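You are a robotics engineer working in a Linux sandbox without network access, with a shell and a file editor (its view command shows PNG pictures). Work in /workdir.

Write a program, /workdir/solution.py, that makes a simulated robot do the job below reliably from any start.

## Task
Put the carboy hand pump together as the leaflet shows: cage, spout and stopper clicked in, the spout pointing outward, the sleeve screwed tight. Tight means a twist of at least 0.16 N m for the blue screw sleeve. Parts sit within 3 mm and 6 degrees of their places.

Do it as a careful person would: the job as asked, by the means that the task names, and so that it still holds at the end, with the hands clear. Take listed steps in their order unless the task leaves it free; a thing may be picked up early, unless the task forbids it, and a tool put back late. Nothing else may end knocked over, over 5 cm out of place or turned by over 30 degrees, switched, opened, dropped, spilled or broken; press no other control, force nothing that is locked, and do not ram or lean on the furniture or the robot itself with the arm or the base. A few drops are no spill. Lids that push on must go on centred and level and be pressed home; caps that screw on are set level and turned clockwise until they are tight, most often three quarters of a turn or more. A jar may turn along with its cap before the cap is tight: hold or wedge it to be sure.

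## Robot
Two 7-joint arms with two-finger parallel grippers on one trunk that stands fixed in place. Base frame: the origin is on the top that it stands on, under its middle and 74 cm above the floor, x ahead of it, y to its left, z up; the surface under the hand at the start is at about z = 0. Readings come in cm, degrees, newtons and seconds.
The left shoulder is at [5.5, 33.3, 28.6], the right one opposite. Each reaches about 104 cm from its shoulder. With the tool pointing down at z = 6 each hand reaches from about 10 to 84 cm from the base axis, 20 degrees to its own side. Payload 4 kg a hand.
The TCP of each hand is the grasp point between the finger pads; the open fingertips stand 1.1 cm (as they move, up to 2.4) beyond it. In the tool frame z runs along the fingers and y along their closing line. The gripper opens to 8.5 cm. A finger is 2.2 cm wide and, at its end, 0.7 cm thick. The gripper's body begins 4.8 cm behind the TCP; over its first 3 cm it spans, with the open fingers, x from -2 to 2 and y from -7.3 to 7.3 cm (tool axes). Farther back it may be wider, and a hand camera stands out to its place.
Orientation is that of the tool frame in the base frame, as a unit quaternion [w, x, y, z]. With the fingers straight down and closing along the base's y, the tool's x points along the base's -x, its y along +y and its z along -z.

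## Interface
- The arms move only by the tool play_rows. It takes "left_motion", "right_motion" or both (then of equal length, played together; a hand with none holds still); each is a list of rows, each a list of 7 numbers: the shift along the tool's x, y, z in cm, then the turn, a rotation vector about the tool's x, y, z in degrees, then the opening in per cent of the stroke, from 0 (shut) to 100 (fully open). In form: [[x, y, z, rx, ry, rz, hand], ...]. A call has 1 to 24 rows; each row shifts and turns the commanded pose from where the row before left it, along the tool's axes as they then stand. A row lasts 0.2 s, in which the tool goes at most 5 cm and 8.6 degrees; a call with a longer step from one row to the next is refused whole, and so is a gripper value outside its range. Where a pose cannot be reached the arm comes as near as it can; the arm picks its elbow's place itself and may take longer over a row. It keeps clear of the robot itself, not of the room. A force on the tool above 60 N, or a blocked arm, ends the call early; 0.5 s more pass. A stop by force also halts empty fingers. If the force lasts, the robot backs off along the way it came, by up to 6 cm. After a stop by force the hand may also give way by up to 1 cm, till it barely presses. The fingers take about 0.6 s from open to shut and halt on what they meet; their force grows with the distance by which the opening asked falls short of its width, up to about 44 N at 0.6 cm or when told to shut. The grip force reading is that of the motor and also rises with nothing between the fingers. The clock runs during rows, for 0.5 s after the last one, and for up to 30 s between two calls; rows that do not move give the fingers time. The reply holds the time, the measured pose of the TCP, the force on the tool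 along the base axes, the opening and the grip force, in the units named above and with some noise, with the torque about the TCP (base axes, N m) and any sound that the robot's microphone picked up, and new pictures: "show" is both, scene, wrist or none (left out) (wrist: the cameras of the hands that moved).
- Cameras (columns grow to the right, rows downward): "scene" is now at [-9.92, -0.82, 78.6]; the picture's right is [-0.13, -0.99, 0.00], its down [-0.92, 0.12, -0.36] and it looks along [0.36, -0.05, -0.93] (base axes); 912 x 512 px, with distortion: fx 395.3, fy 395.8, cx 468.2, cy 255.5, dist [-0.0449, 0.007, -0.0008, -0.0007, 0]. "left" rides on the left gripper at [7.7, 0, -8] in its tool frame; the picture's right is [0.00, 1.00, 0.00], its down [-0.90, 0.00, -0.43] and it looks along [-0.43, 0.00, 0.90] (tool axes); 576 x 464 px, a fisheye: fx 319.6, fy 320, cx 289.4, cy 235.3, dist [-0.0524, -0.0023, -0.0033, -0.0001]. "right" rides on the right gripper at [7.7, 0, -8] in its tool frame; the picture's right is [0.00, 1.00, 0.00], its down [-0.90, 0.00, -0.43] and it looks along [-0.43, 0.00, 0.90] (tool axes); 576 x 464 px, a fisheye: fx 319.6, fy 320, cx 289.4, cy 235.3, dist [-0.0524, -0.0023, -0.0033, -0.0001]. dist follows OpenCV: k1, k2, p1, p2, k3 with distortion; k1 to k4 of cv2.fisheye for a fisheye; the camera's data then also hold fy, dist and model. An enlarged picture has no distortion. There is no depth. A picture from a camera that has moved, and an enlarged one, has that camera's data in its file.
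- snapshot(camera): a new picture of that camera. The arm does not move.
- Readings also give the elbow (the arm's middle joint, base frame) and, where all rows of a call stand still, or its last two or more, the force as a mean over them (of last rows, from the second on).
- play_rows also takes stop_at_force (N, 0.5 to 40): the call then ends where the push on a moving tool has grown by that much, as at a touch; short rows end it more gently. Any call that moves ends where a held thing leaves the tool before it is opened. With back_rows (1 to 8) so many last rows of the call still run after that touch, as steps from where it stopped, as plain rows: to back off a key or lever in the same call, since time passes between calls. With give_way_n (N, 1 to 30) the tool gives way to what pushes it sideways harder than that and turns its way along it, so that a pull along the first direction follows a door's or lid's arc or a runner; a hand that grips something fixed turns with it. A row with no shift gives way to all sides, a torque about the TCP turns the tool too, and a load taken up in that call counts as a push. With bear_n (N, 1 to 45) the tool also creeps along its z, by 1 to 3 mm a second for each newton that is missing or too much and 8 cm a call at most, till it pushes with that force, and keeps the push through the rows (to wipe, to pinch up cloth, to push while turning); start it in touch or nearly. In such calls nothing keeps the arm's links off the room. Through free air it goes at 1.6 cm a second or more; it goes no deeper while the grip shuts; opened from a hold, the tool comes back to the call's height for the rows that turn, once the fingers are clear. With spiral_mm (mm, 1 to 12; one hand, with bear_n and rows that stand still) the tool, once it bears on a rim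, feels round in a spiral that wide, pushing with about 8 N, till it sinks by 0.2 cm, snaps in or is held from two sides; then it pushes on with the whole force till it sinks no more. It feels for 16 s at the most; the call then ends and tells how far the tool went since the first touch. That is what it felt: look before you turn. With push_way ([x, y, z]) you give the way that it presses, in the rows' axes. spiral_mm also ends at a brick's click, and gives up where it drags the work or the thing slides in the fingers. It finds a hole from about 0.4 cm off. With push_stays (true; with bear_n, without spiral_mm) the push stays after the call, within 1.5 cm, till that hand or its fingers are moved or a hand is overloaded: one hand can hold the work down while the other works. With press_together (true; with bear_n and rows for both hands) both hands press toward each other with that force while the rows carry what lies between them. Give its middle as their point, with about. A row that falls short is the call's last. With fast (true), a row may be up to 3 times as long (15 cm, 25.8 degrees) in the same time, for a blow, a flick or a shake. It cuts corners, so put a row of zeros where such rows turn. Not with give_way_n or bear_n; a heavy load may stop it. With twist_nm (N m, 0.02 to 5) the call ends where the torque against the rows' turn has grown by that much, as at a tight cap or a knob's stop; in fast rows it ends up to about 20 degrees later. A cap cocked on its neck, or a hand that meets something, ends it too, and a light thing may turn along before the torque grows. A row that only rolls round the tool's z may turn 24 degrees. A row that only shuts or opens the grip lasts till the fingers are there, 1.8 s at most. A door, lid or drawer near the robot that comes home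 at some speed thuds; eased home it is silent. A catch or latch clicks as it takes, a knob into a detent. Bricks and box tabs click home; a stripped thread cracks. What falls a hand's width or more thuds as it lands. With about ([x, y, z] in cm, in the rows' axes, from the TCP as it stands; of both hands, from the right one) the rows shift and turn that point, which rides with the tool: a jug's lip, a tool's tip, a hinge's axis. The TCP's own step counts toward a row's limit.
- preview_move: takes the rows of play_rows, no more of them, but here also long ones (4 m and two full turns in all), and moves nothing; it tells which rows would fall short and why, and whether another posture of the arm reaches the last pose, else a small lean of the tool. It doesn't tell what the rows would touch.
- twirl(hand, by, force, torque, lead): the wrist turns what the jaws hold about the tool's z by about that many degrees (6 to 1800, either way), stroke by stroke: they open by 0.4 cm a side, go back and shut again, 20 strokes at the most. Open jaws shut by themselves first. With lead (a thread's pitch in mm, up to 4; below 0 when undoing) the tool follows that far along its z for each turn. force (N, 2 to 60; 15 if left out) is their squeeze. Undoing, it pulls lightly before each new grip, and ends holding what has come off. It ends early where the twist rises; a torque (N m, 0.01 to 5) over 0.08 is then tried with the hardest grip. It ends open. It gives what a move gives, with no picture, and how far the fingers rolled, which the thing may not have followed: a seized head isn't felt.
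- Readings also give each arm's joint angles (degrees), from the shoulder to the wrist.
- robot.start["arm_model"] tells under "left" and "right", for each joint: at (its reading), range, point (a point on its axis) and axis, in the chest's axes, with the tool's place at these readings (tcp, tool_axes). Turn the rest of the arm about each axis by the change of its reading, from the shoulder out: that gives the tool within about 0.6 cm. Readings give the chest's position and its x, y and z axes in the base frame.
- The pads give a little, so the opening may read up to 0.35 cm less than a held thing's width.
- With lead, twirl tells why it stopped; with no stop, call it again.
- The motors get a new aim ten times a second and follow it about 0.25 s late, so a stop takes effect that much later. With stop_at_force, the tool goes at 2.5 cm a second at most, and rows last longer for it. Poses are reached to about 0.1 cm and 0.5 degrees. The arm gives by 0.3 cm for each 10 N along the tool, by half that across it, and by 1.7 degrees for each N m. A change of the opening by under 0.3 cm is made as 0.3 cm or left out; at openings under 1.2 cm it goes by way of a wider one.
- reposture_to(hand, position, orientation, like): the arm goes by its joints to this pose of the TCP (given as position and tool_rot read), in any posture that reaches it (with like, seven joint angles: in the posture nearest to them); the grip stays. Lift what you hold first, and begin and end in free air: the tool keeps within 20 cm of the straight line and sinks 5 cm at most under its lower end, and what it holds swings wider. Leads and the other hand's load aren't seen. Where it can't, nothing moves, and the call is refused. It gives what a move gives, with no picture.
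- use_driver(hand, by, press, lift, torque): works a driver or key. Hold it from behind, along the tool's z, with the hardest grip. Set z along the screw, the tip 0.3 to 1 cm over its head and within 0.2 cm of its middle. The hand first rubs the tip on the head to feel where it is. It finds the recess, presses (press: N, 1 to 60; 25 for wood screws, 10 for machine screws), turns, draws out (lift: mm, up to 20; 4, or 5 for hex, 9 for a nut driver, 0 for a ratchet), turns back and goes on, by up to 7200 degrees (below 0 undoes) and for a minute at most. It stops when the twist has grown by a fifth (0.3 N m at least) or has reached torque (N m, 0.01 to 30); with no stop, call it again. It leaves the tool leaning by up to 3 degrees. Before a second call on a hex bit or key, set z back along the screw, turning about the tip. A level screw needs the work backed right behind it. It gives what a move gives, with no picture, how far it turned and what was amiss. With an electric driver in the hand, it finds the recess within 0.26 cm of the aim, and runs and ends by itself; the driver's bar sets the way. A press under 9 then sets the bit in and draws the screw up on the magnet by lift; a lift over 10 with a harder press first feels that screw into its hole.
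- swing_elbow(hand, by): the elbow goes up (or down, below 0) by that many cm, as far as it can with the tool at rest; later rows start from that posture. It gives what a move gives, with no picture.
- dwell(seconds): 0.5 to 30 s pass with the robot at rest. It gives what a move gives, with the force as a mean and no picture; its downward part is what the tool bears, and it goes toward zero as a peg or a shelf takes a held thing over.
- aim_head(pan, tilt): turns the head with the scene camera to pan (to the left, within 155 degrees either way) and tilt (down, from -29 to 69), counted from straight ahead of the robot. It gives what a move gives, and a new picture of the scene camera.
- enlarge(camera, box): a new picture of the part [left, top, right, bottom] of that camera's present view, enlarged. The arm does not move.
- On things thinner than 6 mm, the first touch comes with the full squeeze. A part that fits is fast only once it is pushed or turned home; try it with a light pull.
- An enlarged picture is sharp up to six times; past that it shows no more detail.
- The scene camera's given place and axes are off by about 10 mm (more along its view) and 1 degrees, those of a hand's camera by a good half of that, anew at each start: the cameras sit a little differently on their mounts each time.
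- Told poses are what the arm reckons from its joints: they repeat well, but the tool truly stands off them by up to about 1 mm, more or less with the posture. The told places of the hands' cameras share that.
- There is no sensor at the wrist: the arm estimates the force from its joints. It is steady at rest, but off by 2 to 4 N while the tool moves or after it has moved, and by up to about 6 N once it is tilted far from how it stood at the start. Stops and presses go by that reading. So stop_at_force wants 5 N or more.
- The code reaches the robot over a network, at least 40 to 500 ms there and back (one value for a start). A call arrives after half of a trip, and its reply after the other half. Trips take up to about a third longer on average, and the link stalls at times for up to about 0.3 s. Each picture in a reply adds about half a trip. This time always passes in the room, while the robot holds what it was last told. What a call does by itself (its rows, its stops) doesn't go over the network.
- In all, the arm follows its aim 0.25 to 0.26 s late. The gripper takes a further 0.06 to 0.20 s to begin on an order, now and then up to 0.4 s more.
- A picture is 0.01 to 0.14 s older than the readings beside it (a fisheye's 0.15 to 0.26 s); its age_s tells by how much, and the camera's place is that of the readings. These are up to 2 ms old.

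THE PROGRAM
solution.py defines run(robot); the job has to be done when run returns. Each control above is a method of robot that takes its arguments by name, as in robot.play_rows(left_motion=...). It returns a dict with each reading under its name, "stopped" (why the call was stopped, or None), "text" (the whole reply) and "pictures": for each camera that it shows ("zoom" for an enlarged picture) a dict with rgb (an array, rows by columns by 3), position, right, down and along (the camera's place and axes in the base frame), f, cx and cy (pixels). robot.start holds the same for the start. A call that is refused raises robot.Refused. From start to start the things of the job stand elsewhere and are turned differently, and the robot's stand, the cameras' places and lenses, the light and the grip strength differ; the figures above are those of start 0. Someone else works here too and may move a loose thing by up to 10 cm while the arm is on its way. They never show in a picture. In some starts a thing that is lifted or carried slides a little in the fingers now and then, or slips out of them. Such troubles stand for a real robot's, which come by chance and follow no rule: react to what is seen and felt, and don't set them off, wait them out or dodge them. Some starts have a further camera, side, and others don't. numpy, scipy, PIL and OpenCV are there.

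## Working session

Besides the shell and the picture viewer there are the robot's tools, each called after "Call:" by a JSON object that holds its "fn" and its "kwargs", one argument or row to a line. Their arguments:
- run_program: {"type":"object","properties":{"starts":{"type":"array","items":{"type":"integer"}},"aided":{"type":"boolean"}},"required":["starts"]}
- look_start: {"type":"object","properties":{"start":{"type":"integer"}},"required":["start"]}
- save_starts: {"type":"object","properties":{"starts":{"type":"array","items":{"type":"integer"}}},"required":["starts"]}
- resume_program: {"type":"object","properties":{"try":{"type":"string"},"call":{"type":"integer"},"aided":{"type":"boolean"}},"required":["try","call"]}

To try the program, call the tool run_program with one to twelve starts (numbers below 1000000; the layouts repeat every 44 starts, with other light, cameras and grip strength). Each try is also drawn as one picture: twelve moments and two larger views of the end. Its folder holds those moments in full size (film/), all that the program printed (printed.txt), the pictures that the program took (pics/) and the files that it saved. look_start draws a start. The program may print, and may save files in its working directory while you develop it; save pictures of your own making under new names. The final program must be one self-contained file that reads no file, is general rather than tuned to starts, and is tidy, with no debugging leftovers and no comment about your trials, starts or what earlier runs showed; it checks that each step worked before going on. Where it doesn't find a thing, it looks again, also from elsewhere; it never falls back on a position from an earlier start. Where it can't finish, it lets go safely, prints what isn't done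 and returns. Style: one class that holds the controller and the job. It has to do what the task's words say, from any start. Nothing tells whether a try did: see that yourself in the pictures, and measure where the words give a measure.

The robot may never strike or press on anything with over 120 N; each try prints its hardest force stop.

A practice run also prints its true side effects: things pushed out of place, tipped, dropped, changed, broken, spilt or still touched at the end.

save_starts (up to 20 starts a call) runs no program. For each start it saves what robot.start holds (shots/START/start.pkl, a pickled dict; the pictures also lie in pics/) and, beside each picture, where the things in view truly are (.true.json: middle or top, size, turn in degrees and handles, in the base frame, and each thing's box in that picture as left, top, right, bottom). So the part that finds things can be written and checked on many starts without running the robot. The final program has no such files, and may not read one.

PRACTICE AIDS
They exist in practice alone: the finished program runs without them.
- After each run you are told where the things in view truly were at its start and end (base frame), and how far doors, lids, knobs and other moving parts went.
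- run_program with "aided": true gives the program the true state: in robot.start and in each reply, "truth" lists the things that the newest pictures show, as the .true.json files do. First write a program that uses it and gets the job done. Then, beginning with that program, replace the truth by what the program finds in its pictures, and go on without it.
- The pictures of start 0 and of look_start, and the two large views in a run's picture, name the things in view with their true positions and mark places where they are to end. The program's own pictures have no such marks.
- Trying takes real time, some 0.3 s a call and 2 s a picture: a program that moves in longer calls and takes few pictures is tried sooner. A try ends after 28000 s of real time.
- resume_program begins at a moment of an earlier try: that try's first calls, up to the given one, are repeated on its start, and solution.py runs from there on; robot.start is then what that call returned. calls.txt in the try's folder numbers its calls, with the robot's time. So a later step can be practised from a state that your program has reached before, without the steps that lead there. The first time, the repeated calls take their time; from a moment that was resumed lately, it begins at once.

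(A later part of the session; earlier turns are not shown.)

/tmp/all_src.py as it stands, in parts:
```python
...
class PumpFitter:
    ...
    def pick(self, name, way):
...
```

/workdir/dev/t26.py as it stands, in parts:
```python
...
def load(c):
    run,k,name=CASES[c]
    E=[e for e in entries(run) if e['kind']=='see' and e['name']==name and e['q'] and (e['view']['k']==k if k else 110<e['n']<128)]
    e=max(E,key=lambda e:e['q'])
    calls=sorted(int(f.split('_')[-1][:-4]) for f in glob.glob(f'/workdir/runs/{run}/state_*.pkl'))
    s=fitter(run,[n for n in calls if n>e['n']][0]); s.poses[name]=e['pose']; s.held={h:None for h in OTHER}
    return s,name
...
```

```bash
cd /workdir; cat > dev/inner.py <<'E'
import sys,glob,os,json,cv2,numpy as np
rows=[]
for run in sys.argv[1:]:
    F=sorted(glob.glob(f'/workdir/runs/{run}/pics/*_zoom.png'),key=lambda f:int(os.path.basename(f).split('_')[0]))
    J=[json.load(open(f[:-3]+'json')) for f in F]; pick=[]
    for i in range(1,len(F)):
        if np.allclose(J[i]['position'],J[i-1]['position'],atol=.05) and J[i]['f']>1.25*J[i-1]['f']:
            im=cv2.imread(F[i]); b,g,r=np.float32(im).transpose(2,0,1)+8
            if ((b/g>1.35)&(r<g*1.05)).mean()>.15 and J[i]['position'][2]<34: pick.append((i,im))
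    ims=[cv2.resize(im,(230,230)) for i,im in pick[:6]]
    ims+=[np.zeros((230,230,3),np.uint8)]*(6-len(ims))
    row=np.hstack(ims); cv2.putText(row,run,(4,18),0,.6,(0,255,255),2); rows.append(row)
cv2.imwrite('/tmp/m.png',np.vstack(rows))
E
python3 dev/inner.py 044_start105 044_start106 044_start108 044_start113 044_start114
```

```text
(no output)
```

View /tmp/m.png

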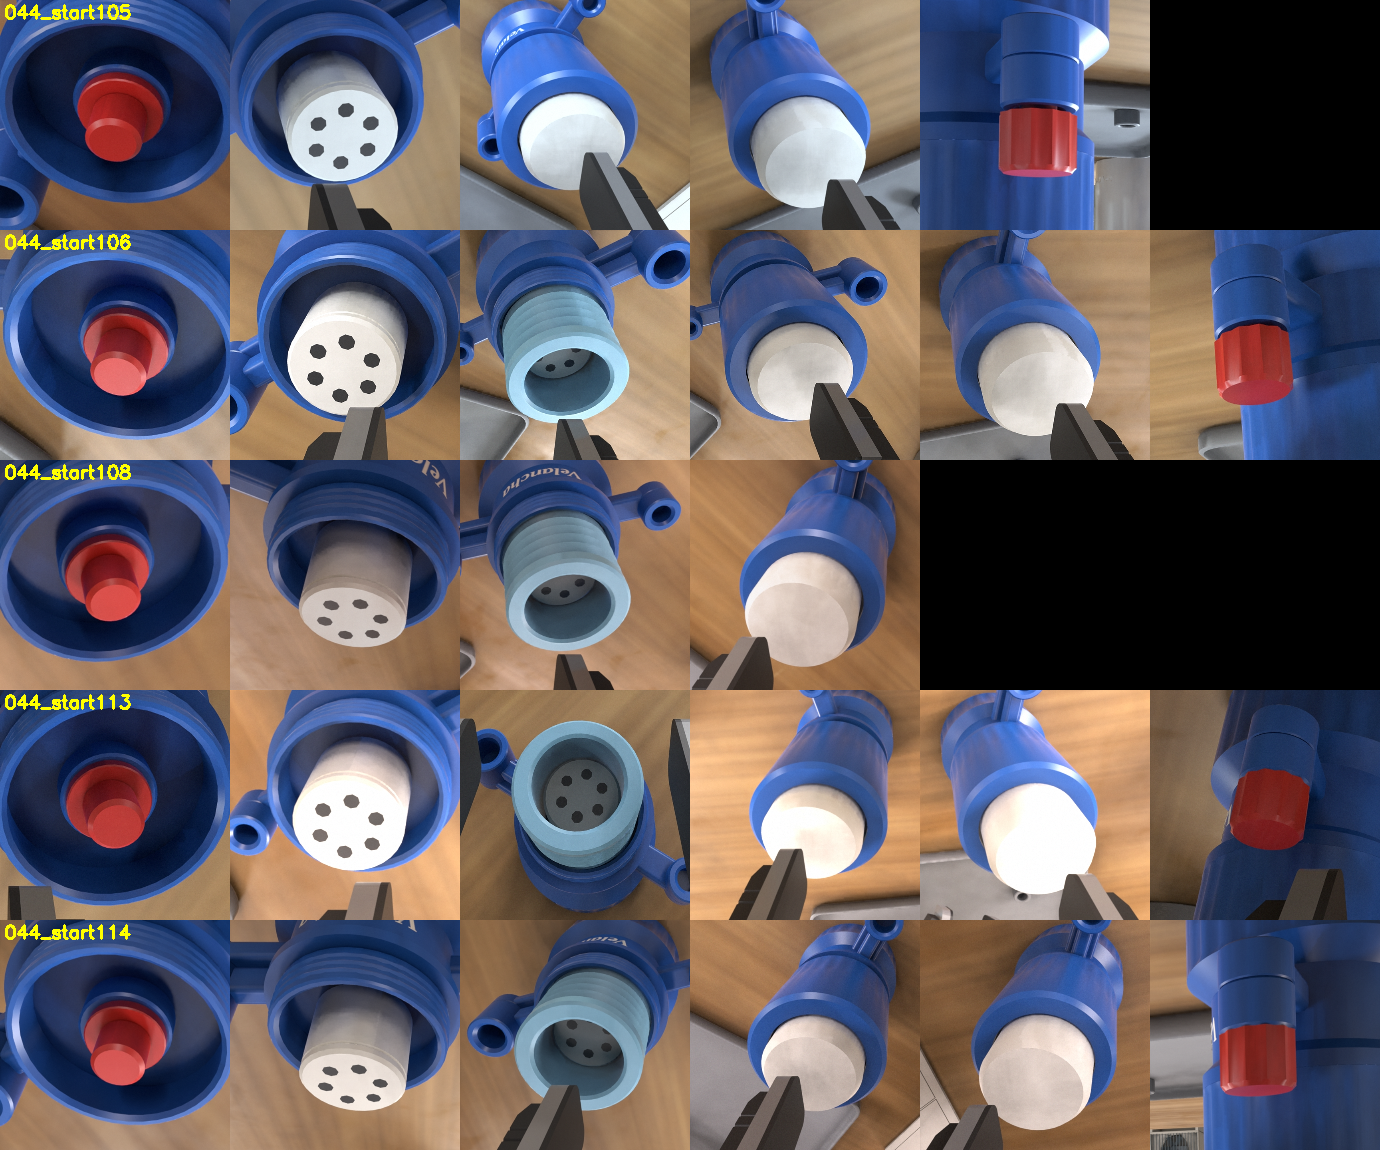

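View /workdir/runs/044_start110/film.png

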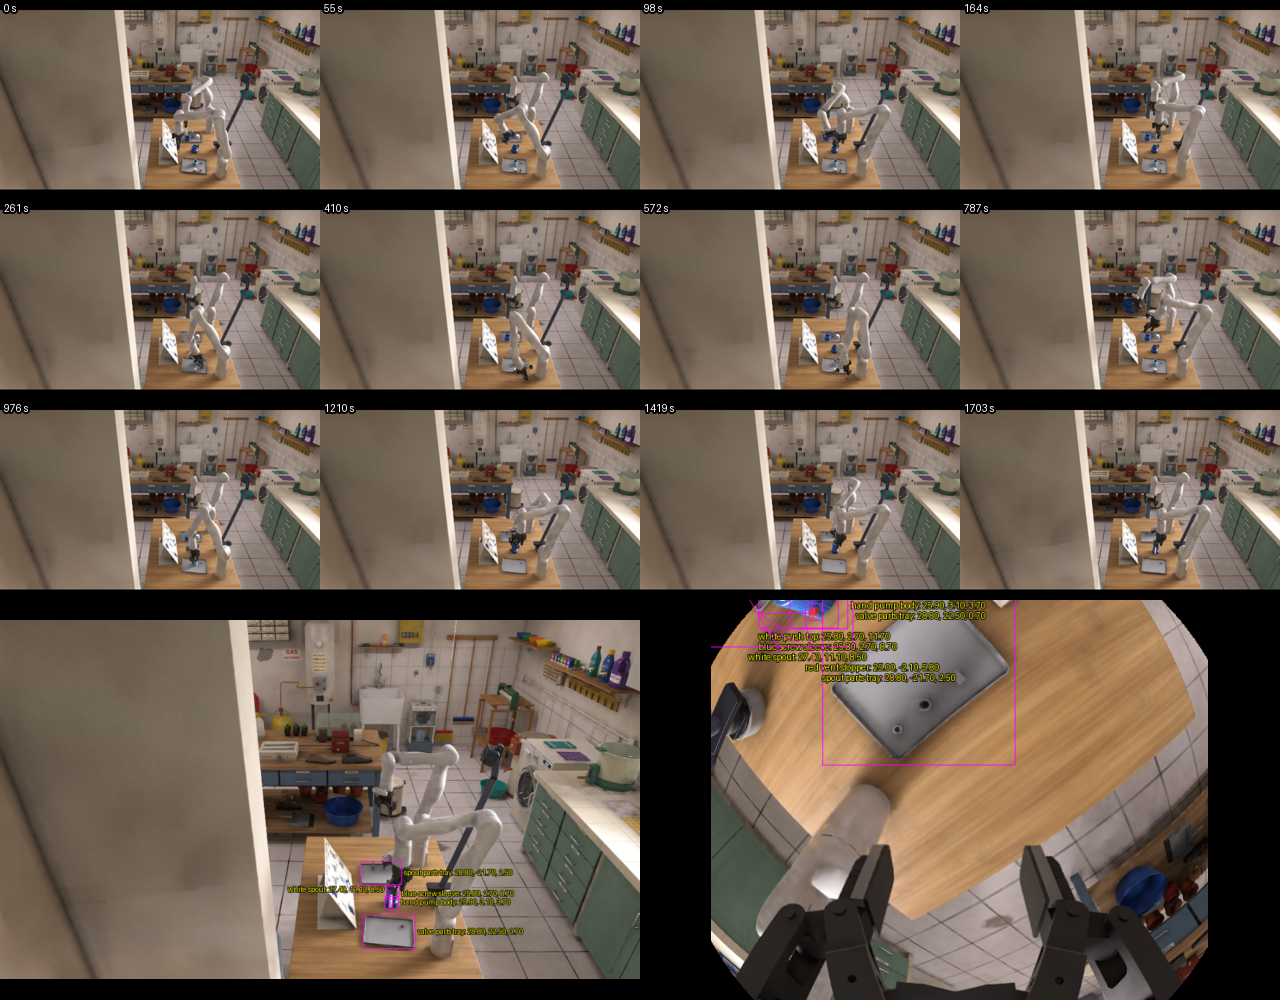

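```bash
cd /workdir && cat src/*.py | cmp - solution.py && echo same && wc -l solution.py && python3 -c "import ast;t=ast.parse(open('solution.py').read());print([ (type(n).__name__, getattr(n,'name',None)) for n in t.body if isinstance(n,(ast.ClassDef,ast.FunctionDef))])" && grep -n -i -E "truth|open\(|imwrite|pickle|debug|trial|start [0-9]" solution.py | head; ls
```

```text
same
2044 solution.py
[('FunctionDef', 'spin'), ('FunctionDef', 'shift'), ('FunctionDef', 'carry'), ('FunctionDef', 'nudge'), ('FunctionDef', 'turned_about'), ('FunctionDef', 'difference'), ('FunctionDef', 'tool'), ('FunctionDef', 'yaw_of'), ('FunctionDef', 'lean_of'), ('FunctionDef', 'standing'), ('FunctionDef', 'wrap'), ('FunctionDef', 'ramp'), ('FunctionDef', 'lathe'), ('FunctionDef', 'tube'), ('FunctionDef', 'placed'), ('FunctionDef', 'part'), ('FunctionDef', 'fingertip'), ('FunctionDef', 'gripper_boxes'), ('FunctionDef', 'circle'), ('FunctionDef', 'skin'), ('FunctionDef', 'contours'), ('FunctionDef', 'behind_solids'), ('FunctionDef', 'behind_boxes'), ('FunctionDef', 'project'), ('FunctionDef', 'on_level'), ('FunctionDef', 'silhouette'), ('FunctionDef', 'sample'), ('FunctionDef', 'white_balance'), ('FunctionDef', 'colour_maps'), ('FunctionDef', 'in_sight'), ('FunctionDef', 'fit_edges'), ('FunctionDef', 'fit_turn'), ('FunctionDef', 'best_fit'), ('FunctionDef', 'adjust_mount'), ('FunctionDef', 'box_corners'), ('FunctionDef', 'finger_mask'), ('FunctionDef', 'match_colour'), ('FunctionDef', 'colour_share'), ('FunctionDef', 'grounded'), ('FunctionDef', 'resting_poses'), ('FunctionDef', 'from_above'), ('FunctionDef', 'match_outline'), ('FunctionDef', 'grid'), ('FunctionDef', 'frame_points'), ('FunctionDef', 'spheres'), ('FunctionDef', 'unfold_arm'), ('FunctionDef', 'forward'), ('FunctionDef', 'zyz'),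 ('FunctionDef', 'postures'), ('FunctionDef', 'joint_distance'), ('FunctionDef', 'explore'), ('FunctionDef', 'limb'), ('FunctionDef', 'arm_spheres'), ('FunctionDef', 'gripper_spheres'), ('FunctionDef', 'sphere_gap'), ('FunctionDef', 'gripper_gap'), ('FunctionDef', 'raised'), ('FunctionDef', 'twins'), ('FunctionDef', 'downward'), ('FunctionDef', 'grip_at'), ('FunctionDef', 'lengthwise_grips'), ('FunctionDef', 'lying_stopper_grips'), ('FunctionDef', 'waist_grips'), ('FunctionDef', 'moving_grips'), ('FunctionDef', 'sideways'), ('FunctionDef', 'grips'), ('FunctionDef', 'landings'), ('FunctionDef', 'can_land'), ('FunctionDef', 'presses'), ('FunctionDef', 'steadying'), ('ClassDef', 'Setback'), ('ClassDef', 'PumpFitter'), ('FunctionDef', 'run')]
dev
e1.py
lay.py
lay2.py
lg
m.png
m2.png
mk.py
mk.sh
mont.py
pics
runs
shots
solution.py
src
src_023
src_027
src_030
src_032
src_035
src_037
src_043
start0
sub.py
```

Call:
{"fn": "run_program", "kwargs": {
  "starts": [203,204,205,206,207,208,209,210,211,212,213,214]
}}

```text
start 203: the program ran to its end; ended at 1096 s after 511 calls; force stops 0; side effects: none; picture: runs/045_start203/film.png
truly, at the start (base frame, cm): hand pump body middle [25.0, 1.2, 3.7], turned -23.0 degrees; red mushroom valve middle [23.9, 29.3, 1.4], turned -41.0 degrees; pale blue bellows middle [27.0, 22.7, 2.7], turned -88.0 degrees; white push top middle [24.2, -14.3, 2.3], turned -51.0 degrees; white valve cage middle [29.0, 29.4, 1.7], turned 8.0 degrees; blue screw sleeve middle [33.3, -13.9, 3.1], turned 64.0 degrees; white spout middle [30.2, -24.1, 4.6], turned 7.0 degrees; red vent stopper middle [22.7, -26.1, 1.2], turned 67.0 degrees; hand pump leaflet middle [53.4, 4.3, 13.3], turned -91.0 degrees; spout parts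 tray middle [28.4, -19.5, 2.5], turned -83.0 degrees; carboy pump middle [93.0, 36.0, 26.7], slid to -0.0 (shut 0.0, open 3.0); valve parts tray middle [26.0, 25.7, 0.7], turned -100.0 degrees
truly, at the end (base frame, cm): hand pump body middle [25.4, 1.3, 3.7], turned -145.0 degrees; red mushroom valve middle [25.7, 1.5, 7.1], turned -156.0 degrees; pale blue bellows middle [25.6, 1.5, 8.3], turned 24.0 degrees; white push top middle [25.7, 1.5, 11.7], turned 58.0 degrees; white valve cage middle [25.7, 1.5, 7.3], turned -142.0 degrees; blue screw sleeve middle [25.7, 1.5, 8.7], turned -36.0 degrees; white spout middle [18.7, -3.5, 8.5], turned -143.0 degrees; red vent stopper middle [29.7, 4.3, 5.8], turned -3.0 degrees; valve parts tray middle [26.0, 25.7, 0.7], turned -100.0 degrees; spout parts tray middle [28.4, -19.5, 2.5], turned -83.0 degrees
truly, parts that move: carboy pump slides from 0 (shut) to 30 (open) mm: -0 at the start, -0 to -0 on the way, -0 at the end
The pump is put together.

start 204: the program ran to its end; ended at 1399 s after 623 calls; force stops 0; side effects: none; picture: runs/045_start204/film.png
truly, at the start (base frame, cm): hand pump body middle [51.2, -4.5, 3.7], turned -175.0 degrees; red mushroom valve middle [28.5, -5.7, 1.4], turned 76.0 degrees; pale blue bellows middle [20.9, -2.8, 2.7], turned -105.0 degrees; white push top middle [70.2, -8.8, 2.3], turned 134.0 degrees; white valve cage middle [22.7, 5.1, 1.7], turned 47.0 degrees; blue screw sleeve middle [66.3, 4.8, 3.1], turned 64.0 degrees; white spout middle [76.5, 0.1, 4.6], turned 89.0 degrees; red vent stopper middle [72.0, -2.4, 1.2], turned -158.0 degrees; hand pump leaflet middle [44.0, 24.8, 13.3], turned -2.0 degrees; valve parts tray middle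 [25.8, -3.8, 0.7], turned -10.0 degrees; spout parts tray middle [71.7, -1.0, 2.5], turned -1.0 degrees
truly, at the end (base frame, cm): hand pump body middle [45.3, -0.8, 3.7], turned -18.0 degrees; red mushroom valve middle [45.0, -0.7, 7.1], turned -2.0 degrees; pale blue bellows middle [45.0, -0.7, 8.3], turned 25.0 degrees; white push top middle [45.0, -0.7, 11.7], turned -65.0 degrees; white valve cage middle [45.0, -0.7, 7.3], turned 3.0 degrees; blue screw sleeve middle [45.0, -0.7, 8.7], turned -135.0 degrees; white spout middle [53.1, -3.3, 8.5], turned -17.0 degrees; red vent stopper middle [40.3, 0.8, 5.8], turned 166.0 degrees; hand pump leaflet middle [44.0, 24.8, 13.3], turned -2.0 degrees; carboy pump middle [14.0, 63.0, 26.7], slid to -0.0 (shut 0.0, open 3.0)
truly, parts that move: carboy pump slides from 0 (shut) to 30 (open) mm: -0 at the start, -0 to -0 on the way, -0 at the end
looking round: the views of the body do not agree
The pump is put together.

start 205: the program ran to its end; ended at 1083 s after 533 calls; force stops 0; side effects: none; picture: runs/045_start205/film.png
truly, at the start (base frame, cm): hand pump body middle [26.5, 4.9, 3.7], turned -51.0 degrees; red mushroom valve middle [33.3, 23.2, 1.4], turned 37.0 degrees; pale blue bellows middle [26.4, 23.5, 2.7], turned -36.0 degrees; white push top middle [22.1, -19.1, 2.3], turned 42.0 degrees; white valve cage middle [29.3, 29.4, 1.7], turned -88.0 degrees; blue screw sleeve middle [34.4, -15.5, 3.1], turned -86.0 degrees; white spout middle [29.7, -24.4, 4.6], turned 4.0 degrees; red vent stopper middle [28.2, -20.1, 1.2], turned 13.0 degrees; hand pump leaflet middle [53.2, 3.7, 13.3], turned -92.0 degrees; spout parts tray middle [28.2, -19.7, 2.5], turned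 -86.0 degrees; carboy pump middle [93.0, 36.0, 26.7], slid to -0.0 (shut 0.0, open 3.0); valve parts tray middle [27.1, 26.0, 0.7], turned -102.0 degrees
truly, at the end (base frame, cm): hand pump body middle [26.1, 5.3, 3.7], turned -75.0 degrees; red mushroom valve middle [26.0, 5.6, 7.1], turned 159.0 degrees; pale blue bellows middle [26.0, 5.6, 8.3], turned -111.0 degrees; white push top middle [25.9, 5.7, 11.7], turned -123.0 degrees; white valve cage middle [26.0, 5.6, 7.3], turned -119.0 degrees; blue screw sleeve middle [26.0, 5.6, 8.7], turned -115.0 degrees; white spout middle [28.4, -2.6, 8.5], turned -73.0 degrees; red vent stopper middle [24.7, 10.4, 5.8], turned 132.0 degrees; valve parts tray middle [27.1, 26.0, 0.7], turned -102.0 degrees; spout parts tray middle [28.2, -19.8, 2.5], turned -86.0 degrees
truly, parts that move: carboy pump slides from 0 (shut) to 30 (open) mm: -0 at the start, -0 to -0 on the way, -0 at the end
The pump is put together.

start 206: the program ran to its end; ended at 1254 s after 648 calls; force stops 0; side effects: none; picture: runs/045_start206/film.png
truly, at the start (base frame, cm): hand pump body middle [20.7, -2.8, 3.7], turned -48.0 degrees; red mushroom valve middle [18.8, 15.0, 1.4], turned 32.0 degrees; pale blue bellows middle [27.2, 18.9, 2.7], turned -50.0 degrees; white push top middle [17.5, -18.7, 2.3], turned -57.0 degrees; white valve cage middle [26.8, 26.8, 1.7], turned -144.0 degrees; blue screw sleeve middle [32.0, -22.6, 3.1], turned -96.0 degrees; white spout middle [26.5, -28.1, 4.6], turned 0.0 degrees; red vent stopper middle [16.8, -25.2, 1.2], turned 113.0 degrees; hand pump leaflet middle [50.0, -2.7, 13.3], turned -87.0 degrees; spout parts tray middle [25.3, -23.3, 2.5], turned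 -90.0 degrees; valve parts tray middle [24.6, 21.4, 0.7], turned -86.0 degrees; carboy pump middle [88.0, 31.0, 26.7], slid to -0.0 (shut 0.0, open 3.0)
truly, at the end (base frame, cm): hand pump body middle [25.0, -1.3, 3.7], turned 79.0 degrees; pale blue bellows middle [24.9, -1.7, 8.3], turned 108.0 degrees; white push top middle [25.0, -1.7, 11.7], turned 95.0 degrees; white valve cage middle [25.0, -1.7, 7.3], turned -6.0 degrees; blue screw sleeve middle [25.0, -1.7, 8.7], turned -62.0 degrees; white spout middle [26.7, 6.7, 8.5], turned 78.0 degrees; red vent stopper middle [24.0, -6.5, 5.8], turned -106.0 degrees; spout parts tray middle [25.3, -23.3, 2.5], turned -90.0 degrees; valve parts tray middle [24.6, 21.4, 0.7], turned -86.0 degrees
truly, parts that move: carboy pump slides from 0 (shut) to 30 (open) mm: -0 at the start, -0 to -0 on the way, -0 at the end
stopper: the stopper cannot be set down as planned
stopper: the stopper has moved
The pump is put together.

start 207: the program ran to its end; ended at 1303 s after 613 calls; force stops 0; side effects: none; picture: runs/045_start207/film.png
truly, at the start (base frame, cm): hand pump body middle [25.2, -1.7, 3.7], turned -11.0 degrees; red mushroom valve middle [22.0, 24.0, 1.4], turned -114.0 degrees; pale blue bellows middle [29.9, 23.9, 2.7], turned -84.0 degrees; white push top middle [24.4, -16.0, 2.3], turned 97.0 degrees; white valve cage middle [25.7, 31.8, 1.7], turned -49.0 degrees; blue screw sleeve middle [36.6, -18.1, 3.1], turned -93.0 degrees; white spout middle [30.9, -26.4, 4.6], turned -3.0 degrees; red vent stopper middle [38.2, -26.9, 1.2], turned 61.0 degrees; hand pump leaflet middle [55.2, 4.8, 13.3], turned -86.0 degrees; spout parts tray middle [29.9, -21.5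, 2.5], turned -93.0 degrees; valve parts tray middle [28.4, 25.7, 0.7], turned -84.0 degrees
truly, at the end (base frame, cm): hand pump body middle [21.8, 1.0, 3.7], turned 37.0 degrees; red mushroom valve middle [21.5, 0.8, 7.1], turned -43.0 degrees; pale blue bellows middle [21.5, 0.8, 8.3], turned 66.0 degrees; white push top middle [21.4, 0.8, 11.7], turned 120.0 degrees; white valve cage middle [21.5, 0.7, 7.3], turned -13.0 degrees; blue screw sleeve middle [21.5, 0.7, 8.7], turned 63.0 degrees; white spout middle [28.3, 5.9, 8.5], turned 37.0 degrees; red vent stopper middle [17.6, -2.2, 5.8], turned -160.0 degrees; valve parts tray middle [28.4, 25.7, 0.7], turned -84.0 degrees; spout parts tray middle [29.9, -21.5, 2.5], turned -93.0 degrees
looking round: the views of the body do not agree
The pump is put together.

start 208: the program ran to its end; ended at 1160 s after 575 calls; force stops 0; side effects: none; picture: runs/045_start208/film.png
truly, at the start (base frame, cm): hand pump body middle [30.5, 2.6, 3.7], turned 31.0 degrees; red mushroom valve middle [24.9, 20.5, 1.4], turned 73.0 degrees; pale blue bellows middle [30.7, 24.0, 2.7], turned -88.0 degrees; white push top middle [21.4, -16.3, 2.3], turned -89.0 degrees; white valve cage middle [29.5, 30.4, 1.7], turned -148.0 degrees; blue screw sleeve middle [32.3, -17.5, 3.1], turned -1.0 degrees; white spout middle [29.3, -25.0, 4.6], turned 1.0 degrees; red vent stopper middle [26.6, -19.6, 1.2], turned -85.0 degrees; hand pump leaflet middle [54.7, 7.7, 13.3], turned -91.0 degrees; spout parts tray middle [28.0, -20.2, 2.5], turned -89.0 degrees; valve parts tray middle [25.1, 25.8, 0.7], turned -88.0 degrees
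truly, at the end (base frame, cm): hand pump body middle [31.0, 2.7, 3.7], turned 87.0 degrees; red mushroom valve middle [30.9, 2.3, 7.1], turned 83.0 degrees; pale blue bellows middle [30.9, 2.3, 8.3], turned -165.0 degrees; white push top middle [30.9, 2.2, 11.7], turned -132.0 degrees; white valve cage middle [30.9, 2.3, 7.3], turned -100.0 degrees; blue screw sleeve middle [30.9, 2.3, 8.7], turned -65.0 degrees; white spout middle [31.4, 10.9, 8.5], turned 87.0 degrees; red vent stopper middle [30.6, -2.6, 5.8], turned -54.0 degrees; valve parts tray middle [25.1, 25.8, 0.7], turned -88.0 degrees; spout parts tray middle [28.0, -20.2, 2.5], turned -89.0 degrees
cage: the cage is not where it was
The pump is put together.

start 209: the program ran to its end; ended at 980 s after 512 calls; force stops 0; side effects: none; picture: runs/045_start209/film.png
truly, at the start (base frame, cm): hand pump body middle [25.6, 2.4, 3.7], turned 158.0 degrees; red mushroom valve middle [37.8, 29.5, 1.4], turned -45.0 degrees; pale blue bellows middle [27.4, 23.5, 2.7], turned -102.0 degrees; white push top middle [21.3, -13.2, 2.3], turned -1.0 degrees; white valve cage middle [31.2, 29.2, 1.7], turned -137.0 degrees; blue screw sleeve middle [37.8, -17.8, 3.1], turned 33.0 degrees; white spout middle [28.9, -23.6, 4.6], turned -14.0 degrees; red vent stopper middle [35.8, -27.8, 1.2], turned -63.0 degrees; hand pump leaflet middle [55.1, 2.3, 13.3], turned -93.0 degrees; spout parts tray middle [28.9, -18.6, 2.5], turned -104.0 degrees; valve parts tray middle [29.9, 23.1, 0.7], turned -94.0 degrees
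truly, at the end (base frame, cm): hand pump body middle [25.6, 2.5, 3.7], turned -79.0 degrees; red mushroom valve middle [25.5, 2.9, 7.1], turned -155.0 degrees; pale blue bellows middle [25.5, 2.9, 8.3], turned 57.0 degrees; white push top middle [25.5, 2.8, 11.7], turned -91.0 degrees; white valve cage middle [25.6, 2.9, 7.3], turned 9.0 degrees; blue screw sleeve middle [25.6, 2.9, 8.7], turned -136.0 degrees; white spout middle [27.2, -5.5, 8.5], turned -79.0 degrees; red vent stopper middle [24.6, 7.7, 5.8], turned 67.0 degrees; valve parts tray middle [29.9, 23.1, 0.7], turned -94.0 degrees; spout parts tray middle [28.9, -18.6, 2.5], turned -104.0 degrees
The pump is put together.

start 210: the program ran to its end; ended at 1266 s after 566 calls; force stops 0; side effects: none; picture: runs/045_start210/film.png
truly, at the start (base frame, cm): hand pump body middle [28.0, -5.0, 3.7], turned -46.0 degrees; red mushroom valve middle [29.3, 22.3, 1.4], turned 169.0 degrees; pale blue bellows middle [29.7, 16.3, 2.7], turned -30.0 degrees; white push top middle [21.9, -24.6, 2.3], turned 106.0 degrees; white valve cage middle [22.0, 17.3, 1.7], turned 100.0 degrees; blue screw sleeve middle [30.9, -25.2, 3.1], turned -92.0 degrees; white spout middle [25.3, -33.6, 4.6], turned -2.0 degrees; red vent stopper middle [32.4, -31.0, 1.2], turned 144.0 degrees; hand pump leaflet middle [54.9, -14.7, 13.3], turned -83.0 degrees; spout parts tray middle [24.3, -28.7, 2.5], turned -92.0 degrees; valve parts tray middle [27.3, 18.2, 0.7], turned -101.0 degrees
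truly, at the end (base frame, cm): hand pump body middle [28.0, -4.1, 3.7], turned 92.0 degrees; red mushroom valve middle [27.9, -4.5, 7.1], turned 18.0 degrees; pale blue bellows middle [28.0, -4.5, 8.3], turned 118.0 degrees; white push top middle [27.9, -4.5, 11.7], turned -84.0 degrees; white valve cage middle [28.0, -4.5, 7.3], turned -122.0 degrees; blue screw sleeve middle [28.0, -4.5, 8.7], turned 165.0 degrees; white spout middle [27.7, 4.0, 8.5], turned 92.0 degrees; red vent stopper middle [28.1, -9.4, 5.8], turned 10.0 degrees; spout parts tray middle [24.3, -28.7, 2.5], turned -92.0 degrees; valve parts tray middle [27.3, 18.2, 0.7], turned -101.0 degrees; hand pump leaflet middle [54.9, -14.7, 13.3], turned -83.0 degrees
The pump is put together.

start 211: the program ran to its end; ended at 1302 s after 559 calls; force stops 0; side effects: none; picture: runs/045_start211/film.png
truly, at the start (base frame, cm): hand pump body middle [28.5, 7.2, 3.7], turned 61.0 degrees; red mushroom valve middle [22.1, 20.8, 1.4], turned 88.0 degrees; pale blue bellows middle [30.2, 28.9, 2.7], turned -90.0 degrees; white push top middle [22.3, -13.2, 2.3], turned -72.0 degrees; white valve cage middle [21.0, 31.6, 1.7], turned 86.0 degrees; blue screw sleeve middle [34.4, -17.1, 3.1], turned -95.0 degrees; white spout middle [28.5, -25.2, 4.6], turned -5.0 degrees; red vent stopper middle [23.5, -21.1, 1.2], turned 84.0 degrees; hand pump leaflet middle [54.5, 0.9, 13.3], turned -86.0 degrees; spout parts tray middle [27.6, -20.3, 2.5], turned -95.0 degrees; valve parts tray middle [29.0, 26.8, 0.7], turned -89.0 degrees
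truly, at the end (base frame, cm): hand pump body middle [22.2, 9.1, 3.7], turned -85.0 degrees; red mushroom valve middle [22.2, 9.5, 7.1], turned -83.0 degrees; pale blue bellows middle [22.3, 9.5, 8.3], turned 51.0 degrees; white push top middle [22.2, 9.5, 11.7], turned -98.0 degrees; white valve cage middle [22.2, 9.5, 7.3], turned -76.0 degrees; blue screw sleeve middle [22.2, 9.5, 8.7], turned 90.0 degrees; white spout middle [23.0, 0.9, 8.5], turned -84.0 degrees; red vent stopper middle [21.7, 14.4, 5.8], turned 19.0 degrees; valve parts tray middle [29.0, 26.8, 0.7], turned -89.0 degrees; spout parts tray middle [27.6, -20.3, 2.5], turned -95.0 degrees
looking round: the views of the body do not agree
The pump is put together.

start 212: the program ran to its end; ended at 1165 s after 541 calls; force stops 0; side effects: none; picture: runs/045_start212/film.png
truly, at the start (base frame, cm): hand pump body middle [29.8, 1.2, 3.7], turned -121.0 degrees; red mushroom valve middle [22.3, 22.3, 1.4], turned 84.0 degrees; pale blue bellows middle [36.7, 31.5, 2.7], turned 101.0 degrees; white push top middle [23.4, -14.4, 2.3], turned 173.0 degrees; white valve cage middle [27.1, 23.1, 1.7], turned 93.0 degrees; blue screw sleeve middle [34.2, -14.6, 3.1], turned -95.0 degrees; white spout middle [28.1, -22.7, 4.6], turned -5.0 degrees; red vent stopper middle [21.4, -22.3, 1.2], turned 60.0 degrees; hand pump leaflet middle [54.4, -4.8, 13.3], turned -89.0 degrees; spout parts tray middle [27.4, -17.8, 2.5], turned -95.0 degrees; valve parts tray middle [28.2, 29.2, 0.7], turned -89.0 degrees; carboy pump middle [93.0, 36.0, 26.7], slid to -0.0 (shut 0.0, open 3.0)
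truly, at the end (base frame, cm): hand pump body middle [30.2, 1.7, 3.7], turned -90.0 degrees; red mushroom valve middle [30.2, 2.0, 7.1], turned -172.0 degrees; pale blue bellows middle [30.3, 2.0, 8.3], turned 11.0 degrees; white push top middle [30.2, 2.0, 11.7], turned 2.0 degrees; white valve cage middle [30.2, 2.0, 7.3], turned 122.0 degrees; blue screw sleeve middle [30.2, 2.0, 8.7], turned -137.0 degrees; white spout middle [30.1, -6.5, 8.5], turned -91.0 degrees; red vent stopper middle [30.2, 6.9, 5.8], turned 30.0 degrees; valve parts tray middle [28.2, 29.2, 0.7], turned -89.0 degrees; spout parts tray middle [27.4, -17.8, 2.5], turned -95.0 degrees
truly, parts that move: carboy pump slides from 0 (shut) to 30 (open) mm: -0 at the start, -0 to -0 on the way, -0 at the end
The pump is put together.

start 213: the program ran to its end; ended at 1101 s after 562 calls; force stops 0; side effects: none; picture: runs/045_start213/film.png
truly, at the start (base frame, cm): hand pump body middle [23.8, 1.5, 3.7], turned 50.0 degrees; red mushroom valve middle [27.1, 21.3, 1.4], turned -157.0 degrees; pale blue bellows middle [38.1, 22.8, 2.7], turned 2.0 degrees; white push top middle [21.2, -16.1, 2.3], turned -42.0 degrees; white valve cage middle [22.1, 32.0, 1.7], turned 40.0 degrees; blue screw sleeve middle [37.2, -19.7, 3.1], turned -159.0 degrees; white spout middle [28.9, -26.5, 4.6], turned -6.0 degrees; red vent stopper middle [28.2, -18.7, 1.2], turned -22.0 degrees; hand pump leaflet middle [54.9, 0.8, 13.3], turned -89.0 degrees; valve parts tray middle [29.9, 26.2, 0.7], turned -92.0 degrees; spout parts tray middle [28.2, -21.6, 2.5], turned -96.0 degrees; carboy pump middle [93.0, 36.0, 26.7], slid to -0.0 (shut 0.0, open 3.0)
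truly, at the end (base frame, cm): hand pump body middle [18.3, 3.9, 3.7], turned -31.0 degrees; red mushroom valve middle [18.0, 4.1, 7.1], turned 99.0 degrees; pale blue bellows middle [18.0, 4.1, 8.3], turned -121.0 degrees; white push top middle [18.0, 4.1, 11.7], turned 168.0 degrees; white valve cage middle [18.0, 4.1, 7.3], turned -52.0 degrees; blue screw sleeve middle [18.0, 4.1, 8.7], turned -119.0 degrees; white spout middle [25.3, -0.4, 8.5], turned -32.0 degrees; red vent stopper middle [13.8, 6.7, 5.8], turned 137.0 degrees; valve parts tray middle [29.9, 26.2, 0.7], turned -92.0 degrees; spout parts tray middle [28.2, -21.6, 2.5], turned -96.0 degrees
truly, parts that move: carboy pump slides from 0 (shut) to 30 (open) mm: -0 at the start, -0 to -0 on the way, -0 at the end
looking round: the views of the body do not agree
The pump is put together.

start 214: the program ran to its end; ended at 1112 s after 560 calls; force stops 0; side effects: none; picture: runs/045_start214/film.png
truly, at the start (base frame, cm): hand pump body middle [24.5, -8.3, 3.7], turned -134.0 degrees; red mushroom valve middle [28.9, 18.2, 1.4], turned 17.0 degrees; pale blue bellows middle [24.3, 10.0, 2.7], turned -98.0 degrees; white push top middle [23.3, -26.8, 2.3], turned 133.0 degrees; white valve cage middle [32.8, 14.2, 1.7], turned 29.0 degrees; blue screw sleeve middle [34.5, -28.0, 3.1], turned -90.0 degrees; white spout middle [29.1, -36.6, 4.6], turned 0.0 degrees; red vent stopper middle [21.4, -33.3, 1.2], turned 47.0 degrees; hand pump leaflet middle [53.7, -12.4, 13.3], turned -85.0 degrees; spout parts tray middle [28.0, -31.8, 2.5], turned -90.0 degrees; valve parts tray middle [27.0, 14.0, 0.7], turned -103.0 degrees
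truly, at the end (base frame, cm): hand pump body middle [23.8, -7.7, 3.7], turned 89.0 degrees; red mushroom valve middle [23.8, -8.0, 7.1], turned -40.0 degrees; pale blue bellows middle [23.8, -8.0, 8.3], turned -60.0 degrees; white push top middle [23.7, -8.0, 11.7], turned 27.0 degrees; white valve cage middle [23.8, -8.1, 7.3], turned 70.0 degrees; blue screw sleeve middle [23.8, -8.1, 8.7], turned 28.0 degrees; white spout middle [24.0, 0.5, 8.5], turned 89.0 degrees; red vent stopper middle [23.7, -13.0, 5.8], turned -59.0 degrees; spout parts tray middle [28.0, -31.7, 2.5], turned -90.0 degrees; valve parts tray middle [27.0, 14.0, 0.7], turned -103.0 degrees; hand pump leaflet middle [53.7, -12.4, 13.3], turned -85.0 degrees
bellows: the bellows has moved
The pump is put together.
```

```bash
cd /workdir && ls runs/045_start206 runs/045_start206/film && ls runs/045_start206/pics | grep png | wc -l && head -c 1500 runs/045_start206/calls.txt && echo ... && grep -c -i click runs/045_start*/calls.txt; grep -i -c thud runs/045_start*/calls.txt; grep -n -i twist runs/045_start206/calls.txt | cut -c1-300 | tail -5; cat mont.py; python3 -c "
from PIL import Image
print(Image.open('runs/045_start206/film.png').size)"
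```

```text
runs/045_start206:
calls.txt
film
film.png
pics
printed.txt
solution.py

runs/045_start206/film:
00_0s.png
01_38s.png
02_97s.png
03_140s.png
04_200s.png
05_279s.png
06_433s.png
07_599s.png
08_742s.png
09_869s.png
10_1092s.png
11_1254s.png
143
1 0.8 s play_rows
2 2.4 s play_rows
3 4.1 s reposture_to
4 5.8 s reposture_to
5 5.8 s snapshot
6 7.9 s reposture_to
7 9.8 s reposture_to
8 11.7 s reposture_to
9 11.8 s snapshot
10 15.0 s enlarge
11 15.5 s enlarge
12 15.8 s enlarge
13 19.3 s reposture_to
14 22.5 s reposture_to
15 24.5 s reposture_to
16 26.6 s reposture_to
17 26.6 s enlarge
18 30.9 s reposture_to
19 34.6 s reposture_to
20 38.3 s reposture_to
21 38.4 s enlarge
22 42.4 s reposture_to
23 46.1 s reposture_to
24 49.8 s reposture_to
25 49.9 s enlarge
26 52.8 s reposture_to
27 52.9 s enlarge
28 56.9 s reposture_to
29 60.5 s reposture_to
30 64.1 s reposture_to
31 64.2 s enlarge
32 66.8 s reposture_to
33 69.0 s reposture_to
34 71.2 s reposture_to
35 73.8 s reposture_to
36 76.4 s reposture_to
37 76.5 s enlarge
38 78.5 s reposture_to
39 78.6 s enlarge
40 82.2 s reposture_to
41 85.6 s reposture_to
42 89.0 s reposture_to
43 89.1 s enlarge
44 91.1 s reposture_to
45 93.0 s reposture_to
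46 93.1 s enlarge
47 96.9 s reposture_to
48 100.4 s reposture_to
49 103.8 s reposture_to
50 103.9 s enlarge
51 108.0 s reposture_to
52 111.6 s reposture_to
53 115.3 s reposture_to
54 115.4 s snapshot
55 118.7 s reposture_to
56 121.9 s reposture_to
57 121.9 s snapshot
58 125.0 s enlarge
59 125.3 s enlarge
60 125.6 s enlarge
61 125.9 s enlarge
62 126.1 s enlarge
63 127.2 s enlarge
64 128.3 s enlarge
65 129.4 s enlarge
66 130.5 s enlarge
67 131.8 s enlarge
68 132.7 s enlarge
69 133.9 s enlarge
70 135.1 s enlarge
71 136.4 s enlarge
72 137.6 s enlar...
runs/045_start203/calls.txt:0
runs/045_start204/calls.txt:0
runs/045_start205/calls.txt:0
runs/045_start206/calls.txt:0
runs/045_start207/calls.txt:0
runs/045_start208/calls.txt:0
runs/045_start209/calls.txt:0
runs/045_start210/calls.txt:0
runs/045_start211/calls.txt:0
runs/045_start212/calls.txt:0
runs/045_start213/calls.txt:0
runs/045_start214/calls.txt:0
runs/045_start203/calls.txt:0
runs/045_start204/calls.txt:0
runs/045_start205/calls.txt:0
runs/045_start206/calls.txt:0
runs/045_start207/calls.txt:0
runs/045_start208/calls.txt:0
runs/045_start209/calls.txt:0
runs/045_start210/calls.txt:0
runs/045_start211/calls.txt:0
runs/045_start212/calls.txt:0
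runs/045_start213/calls.txt:0
runs/045_start214/calls.txt:0
import sys,cv2,numpy as np
def mont(files,out,cols=2,w=640):
    ims=[]
    for f in files:
        im=cv2.imread(f) if isinstance(f,str) else f
        im=cv2.resize(im,(w,int(im.shape[0]*w/im.shape[1])),interpolation=cv2.INTER_AREA if im.shape[1]>w else cv2.INTER_CUBIC)
        if isinstance(f,str): cv2.putText(im,f.split('/')[-1][:-4],(3,14),0,.5,(0,255,255),1)
        ims.append(im)
    h=max(i.shape[0] for i in ims)
    ims=[np.pad(i,((0,h-i.shape[0]),(0,0),(0,0))) for i in ims]
    while len(ims)%cols: ims.append(ims[0]*0)
    cv2.imwrite(out,np.vstack([np.hstack(ims[i:i+cols]) for i in range(0,len(ims),cols)]))
if __name__=='__main__':
    mont(sys.argv[4:],sys.argv[1],int(sys.argv[2]),int(sys.argv[3]))
(1280, 1000)
```

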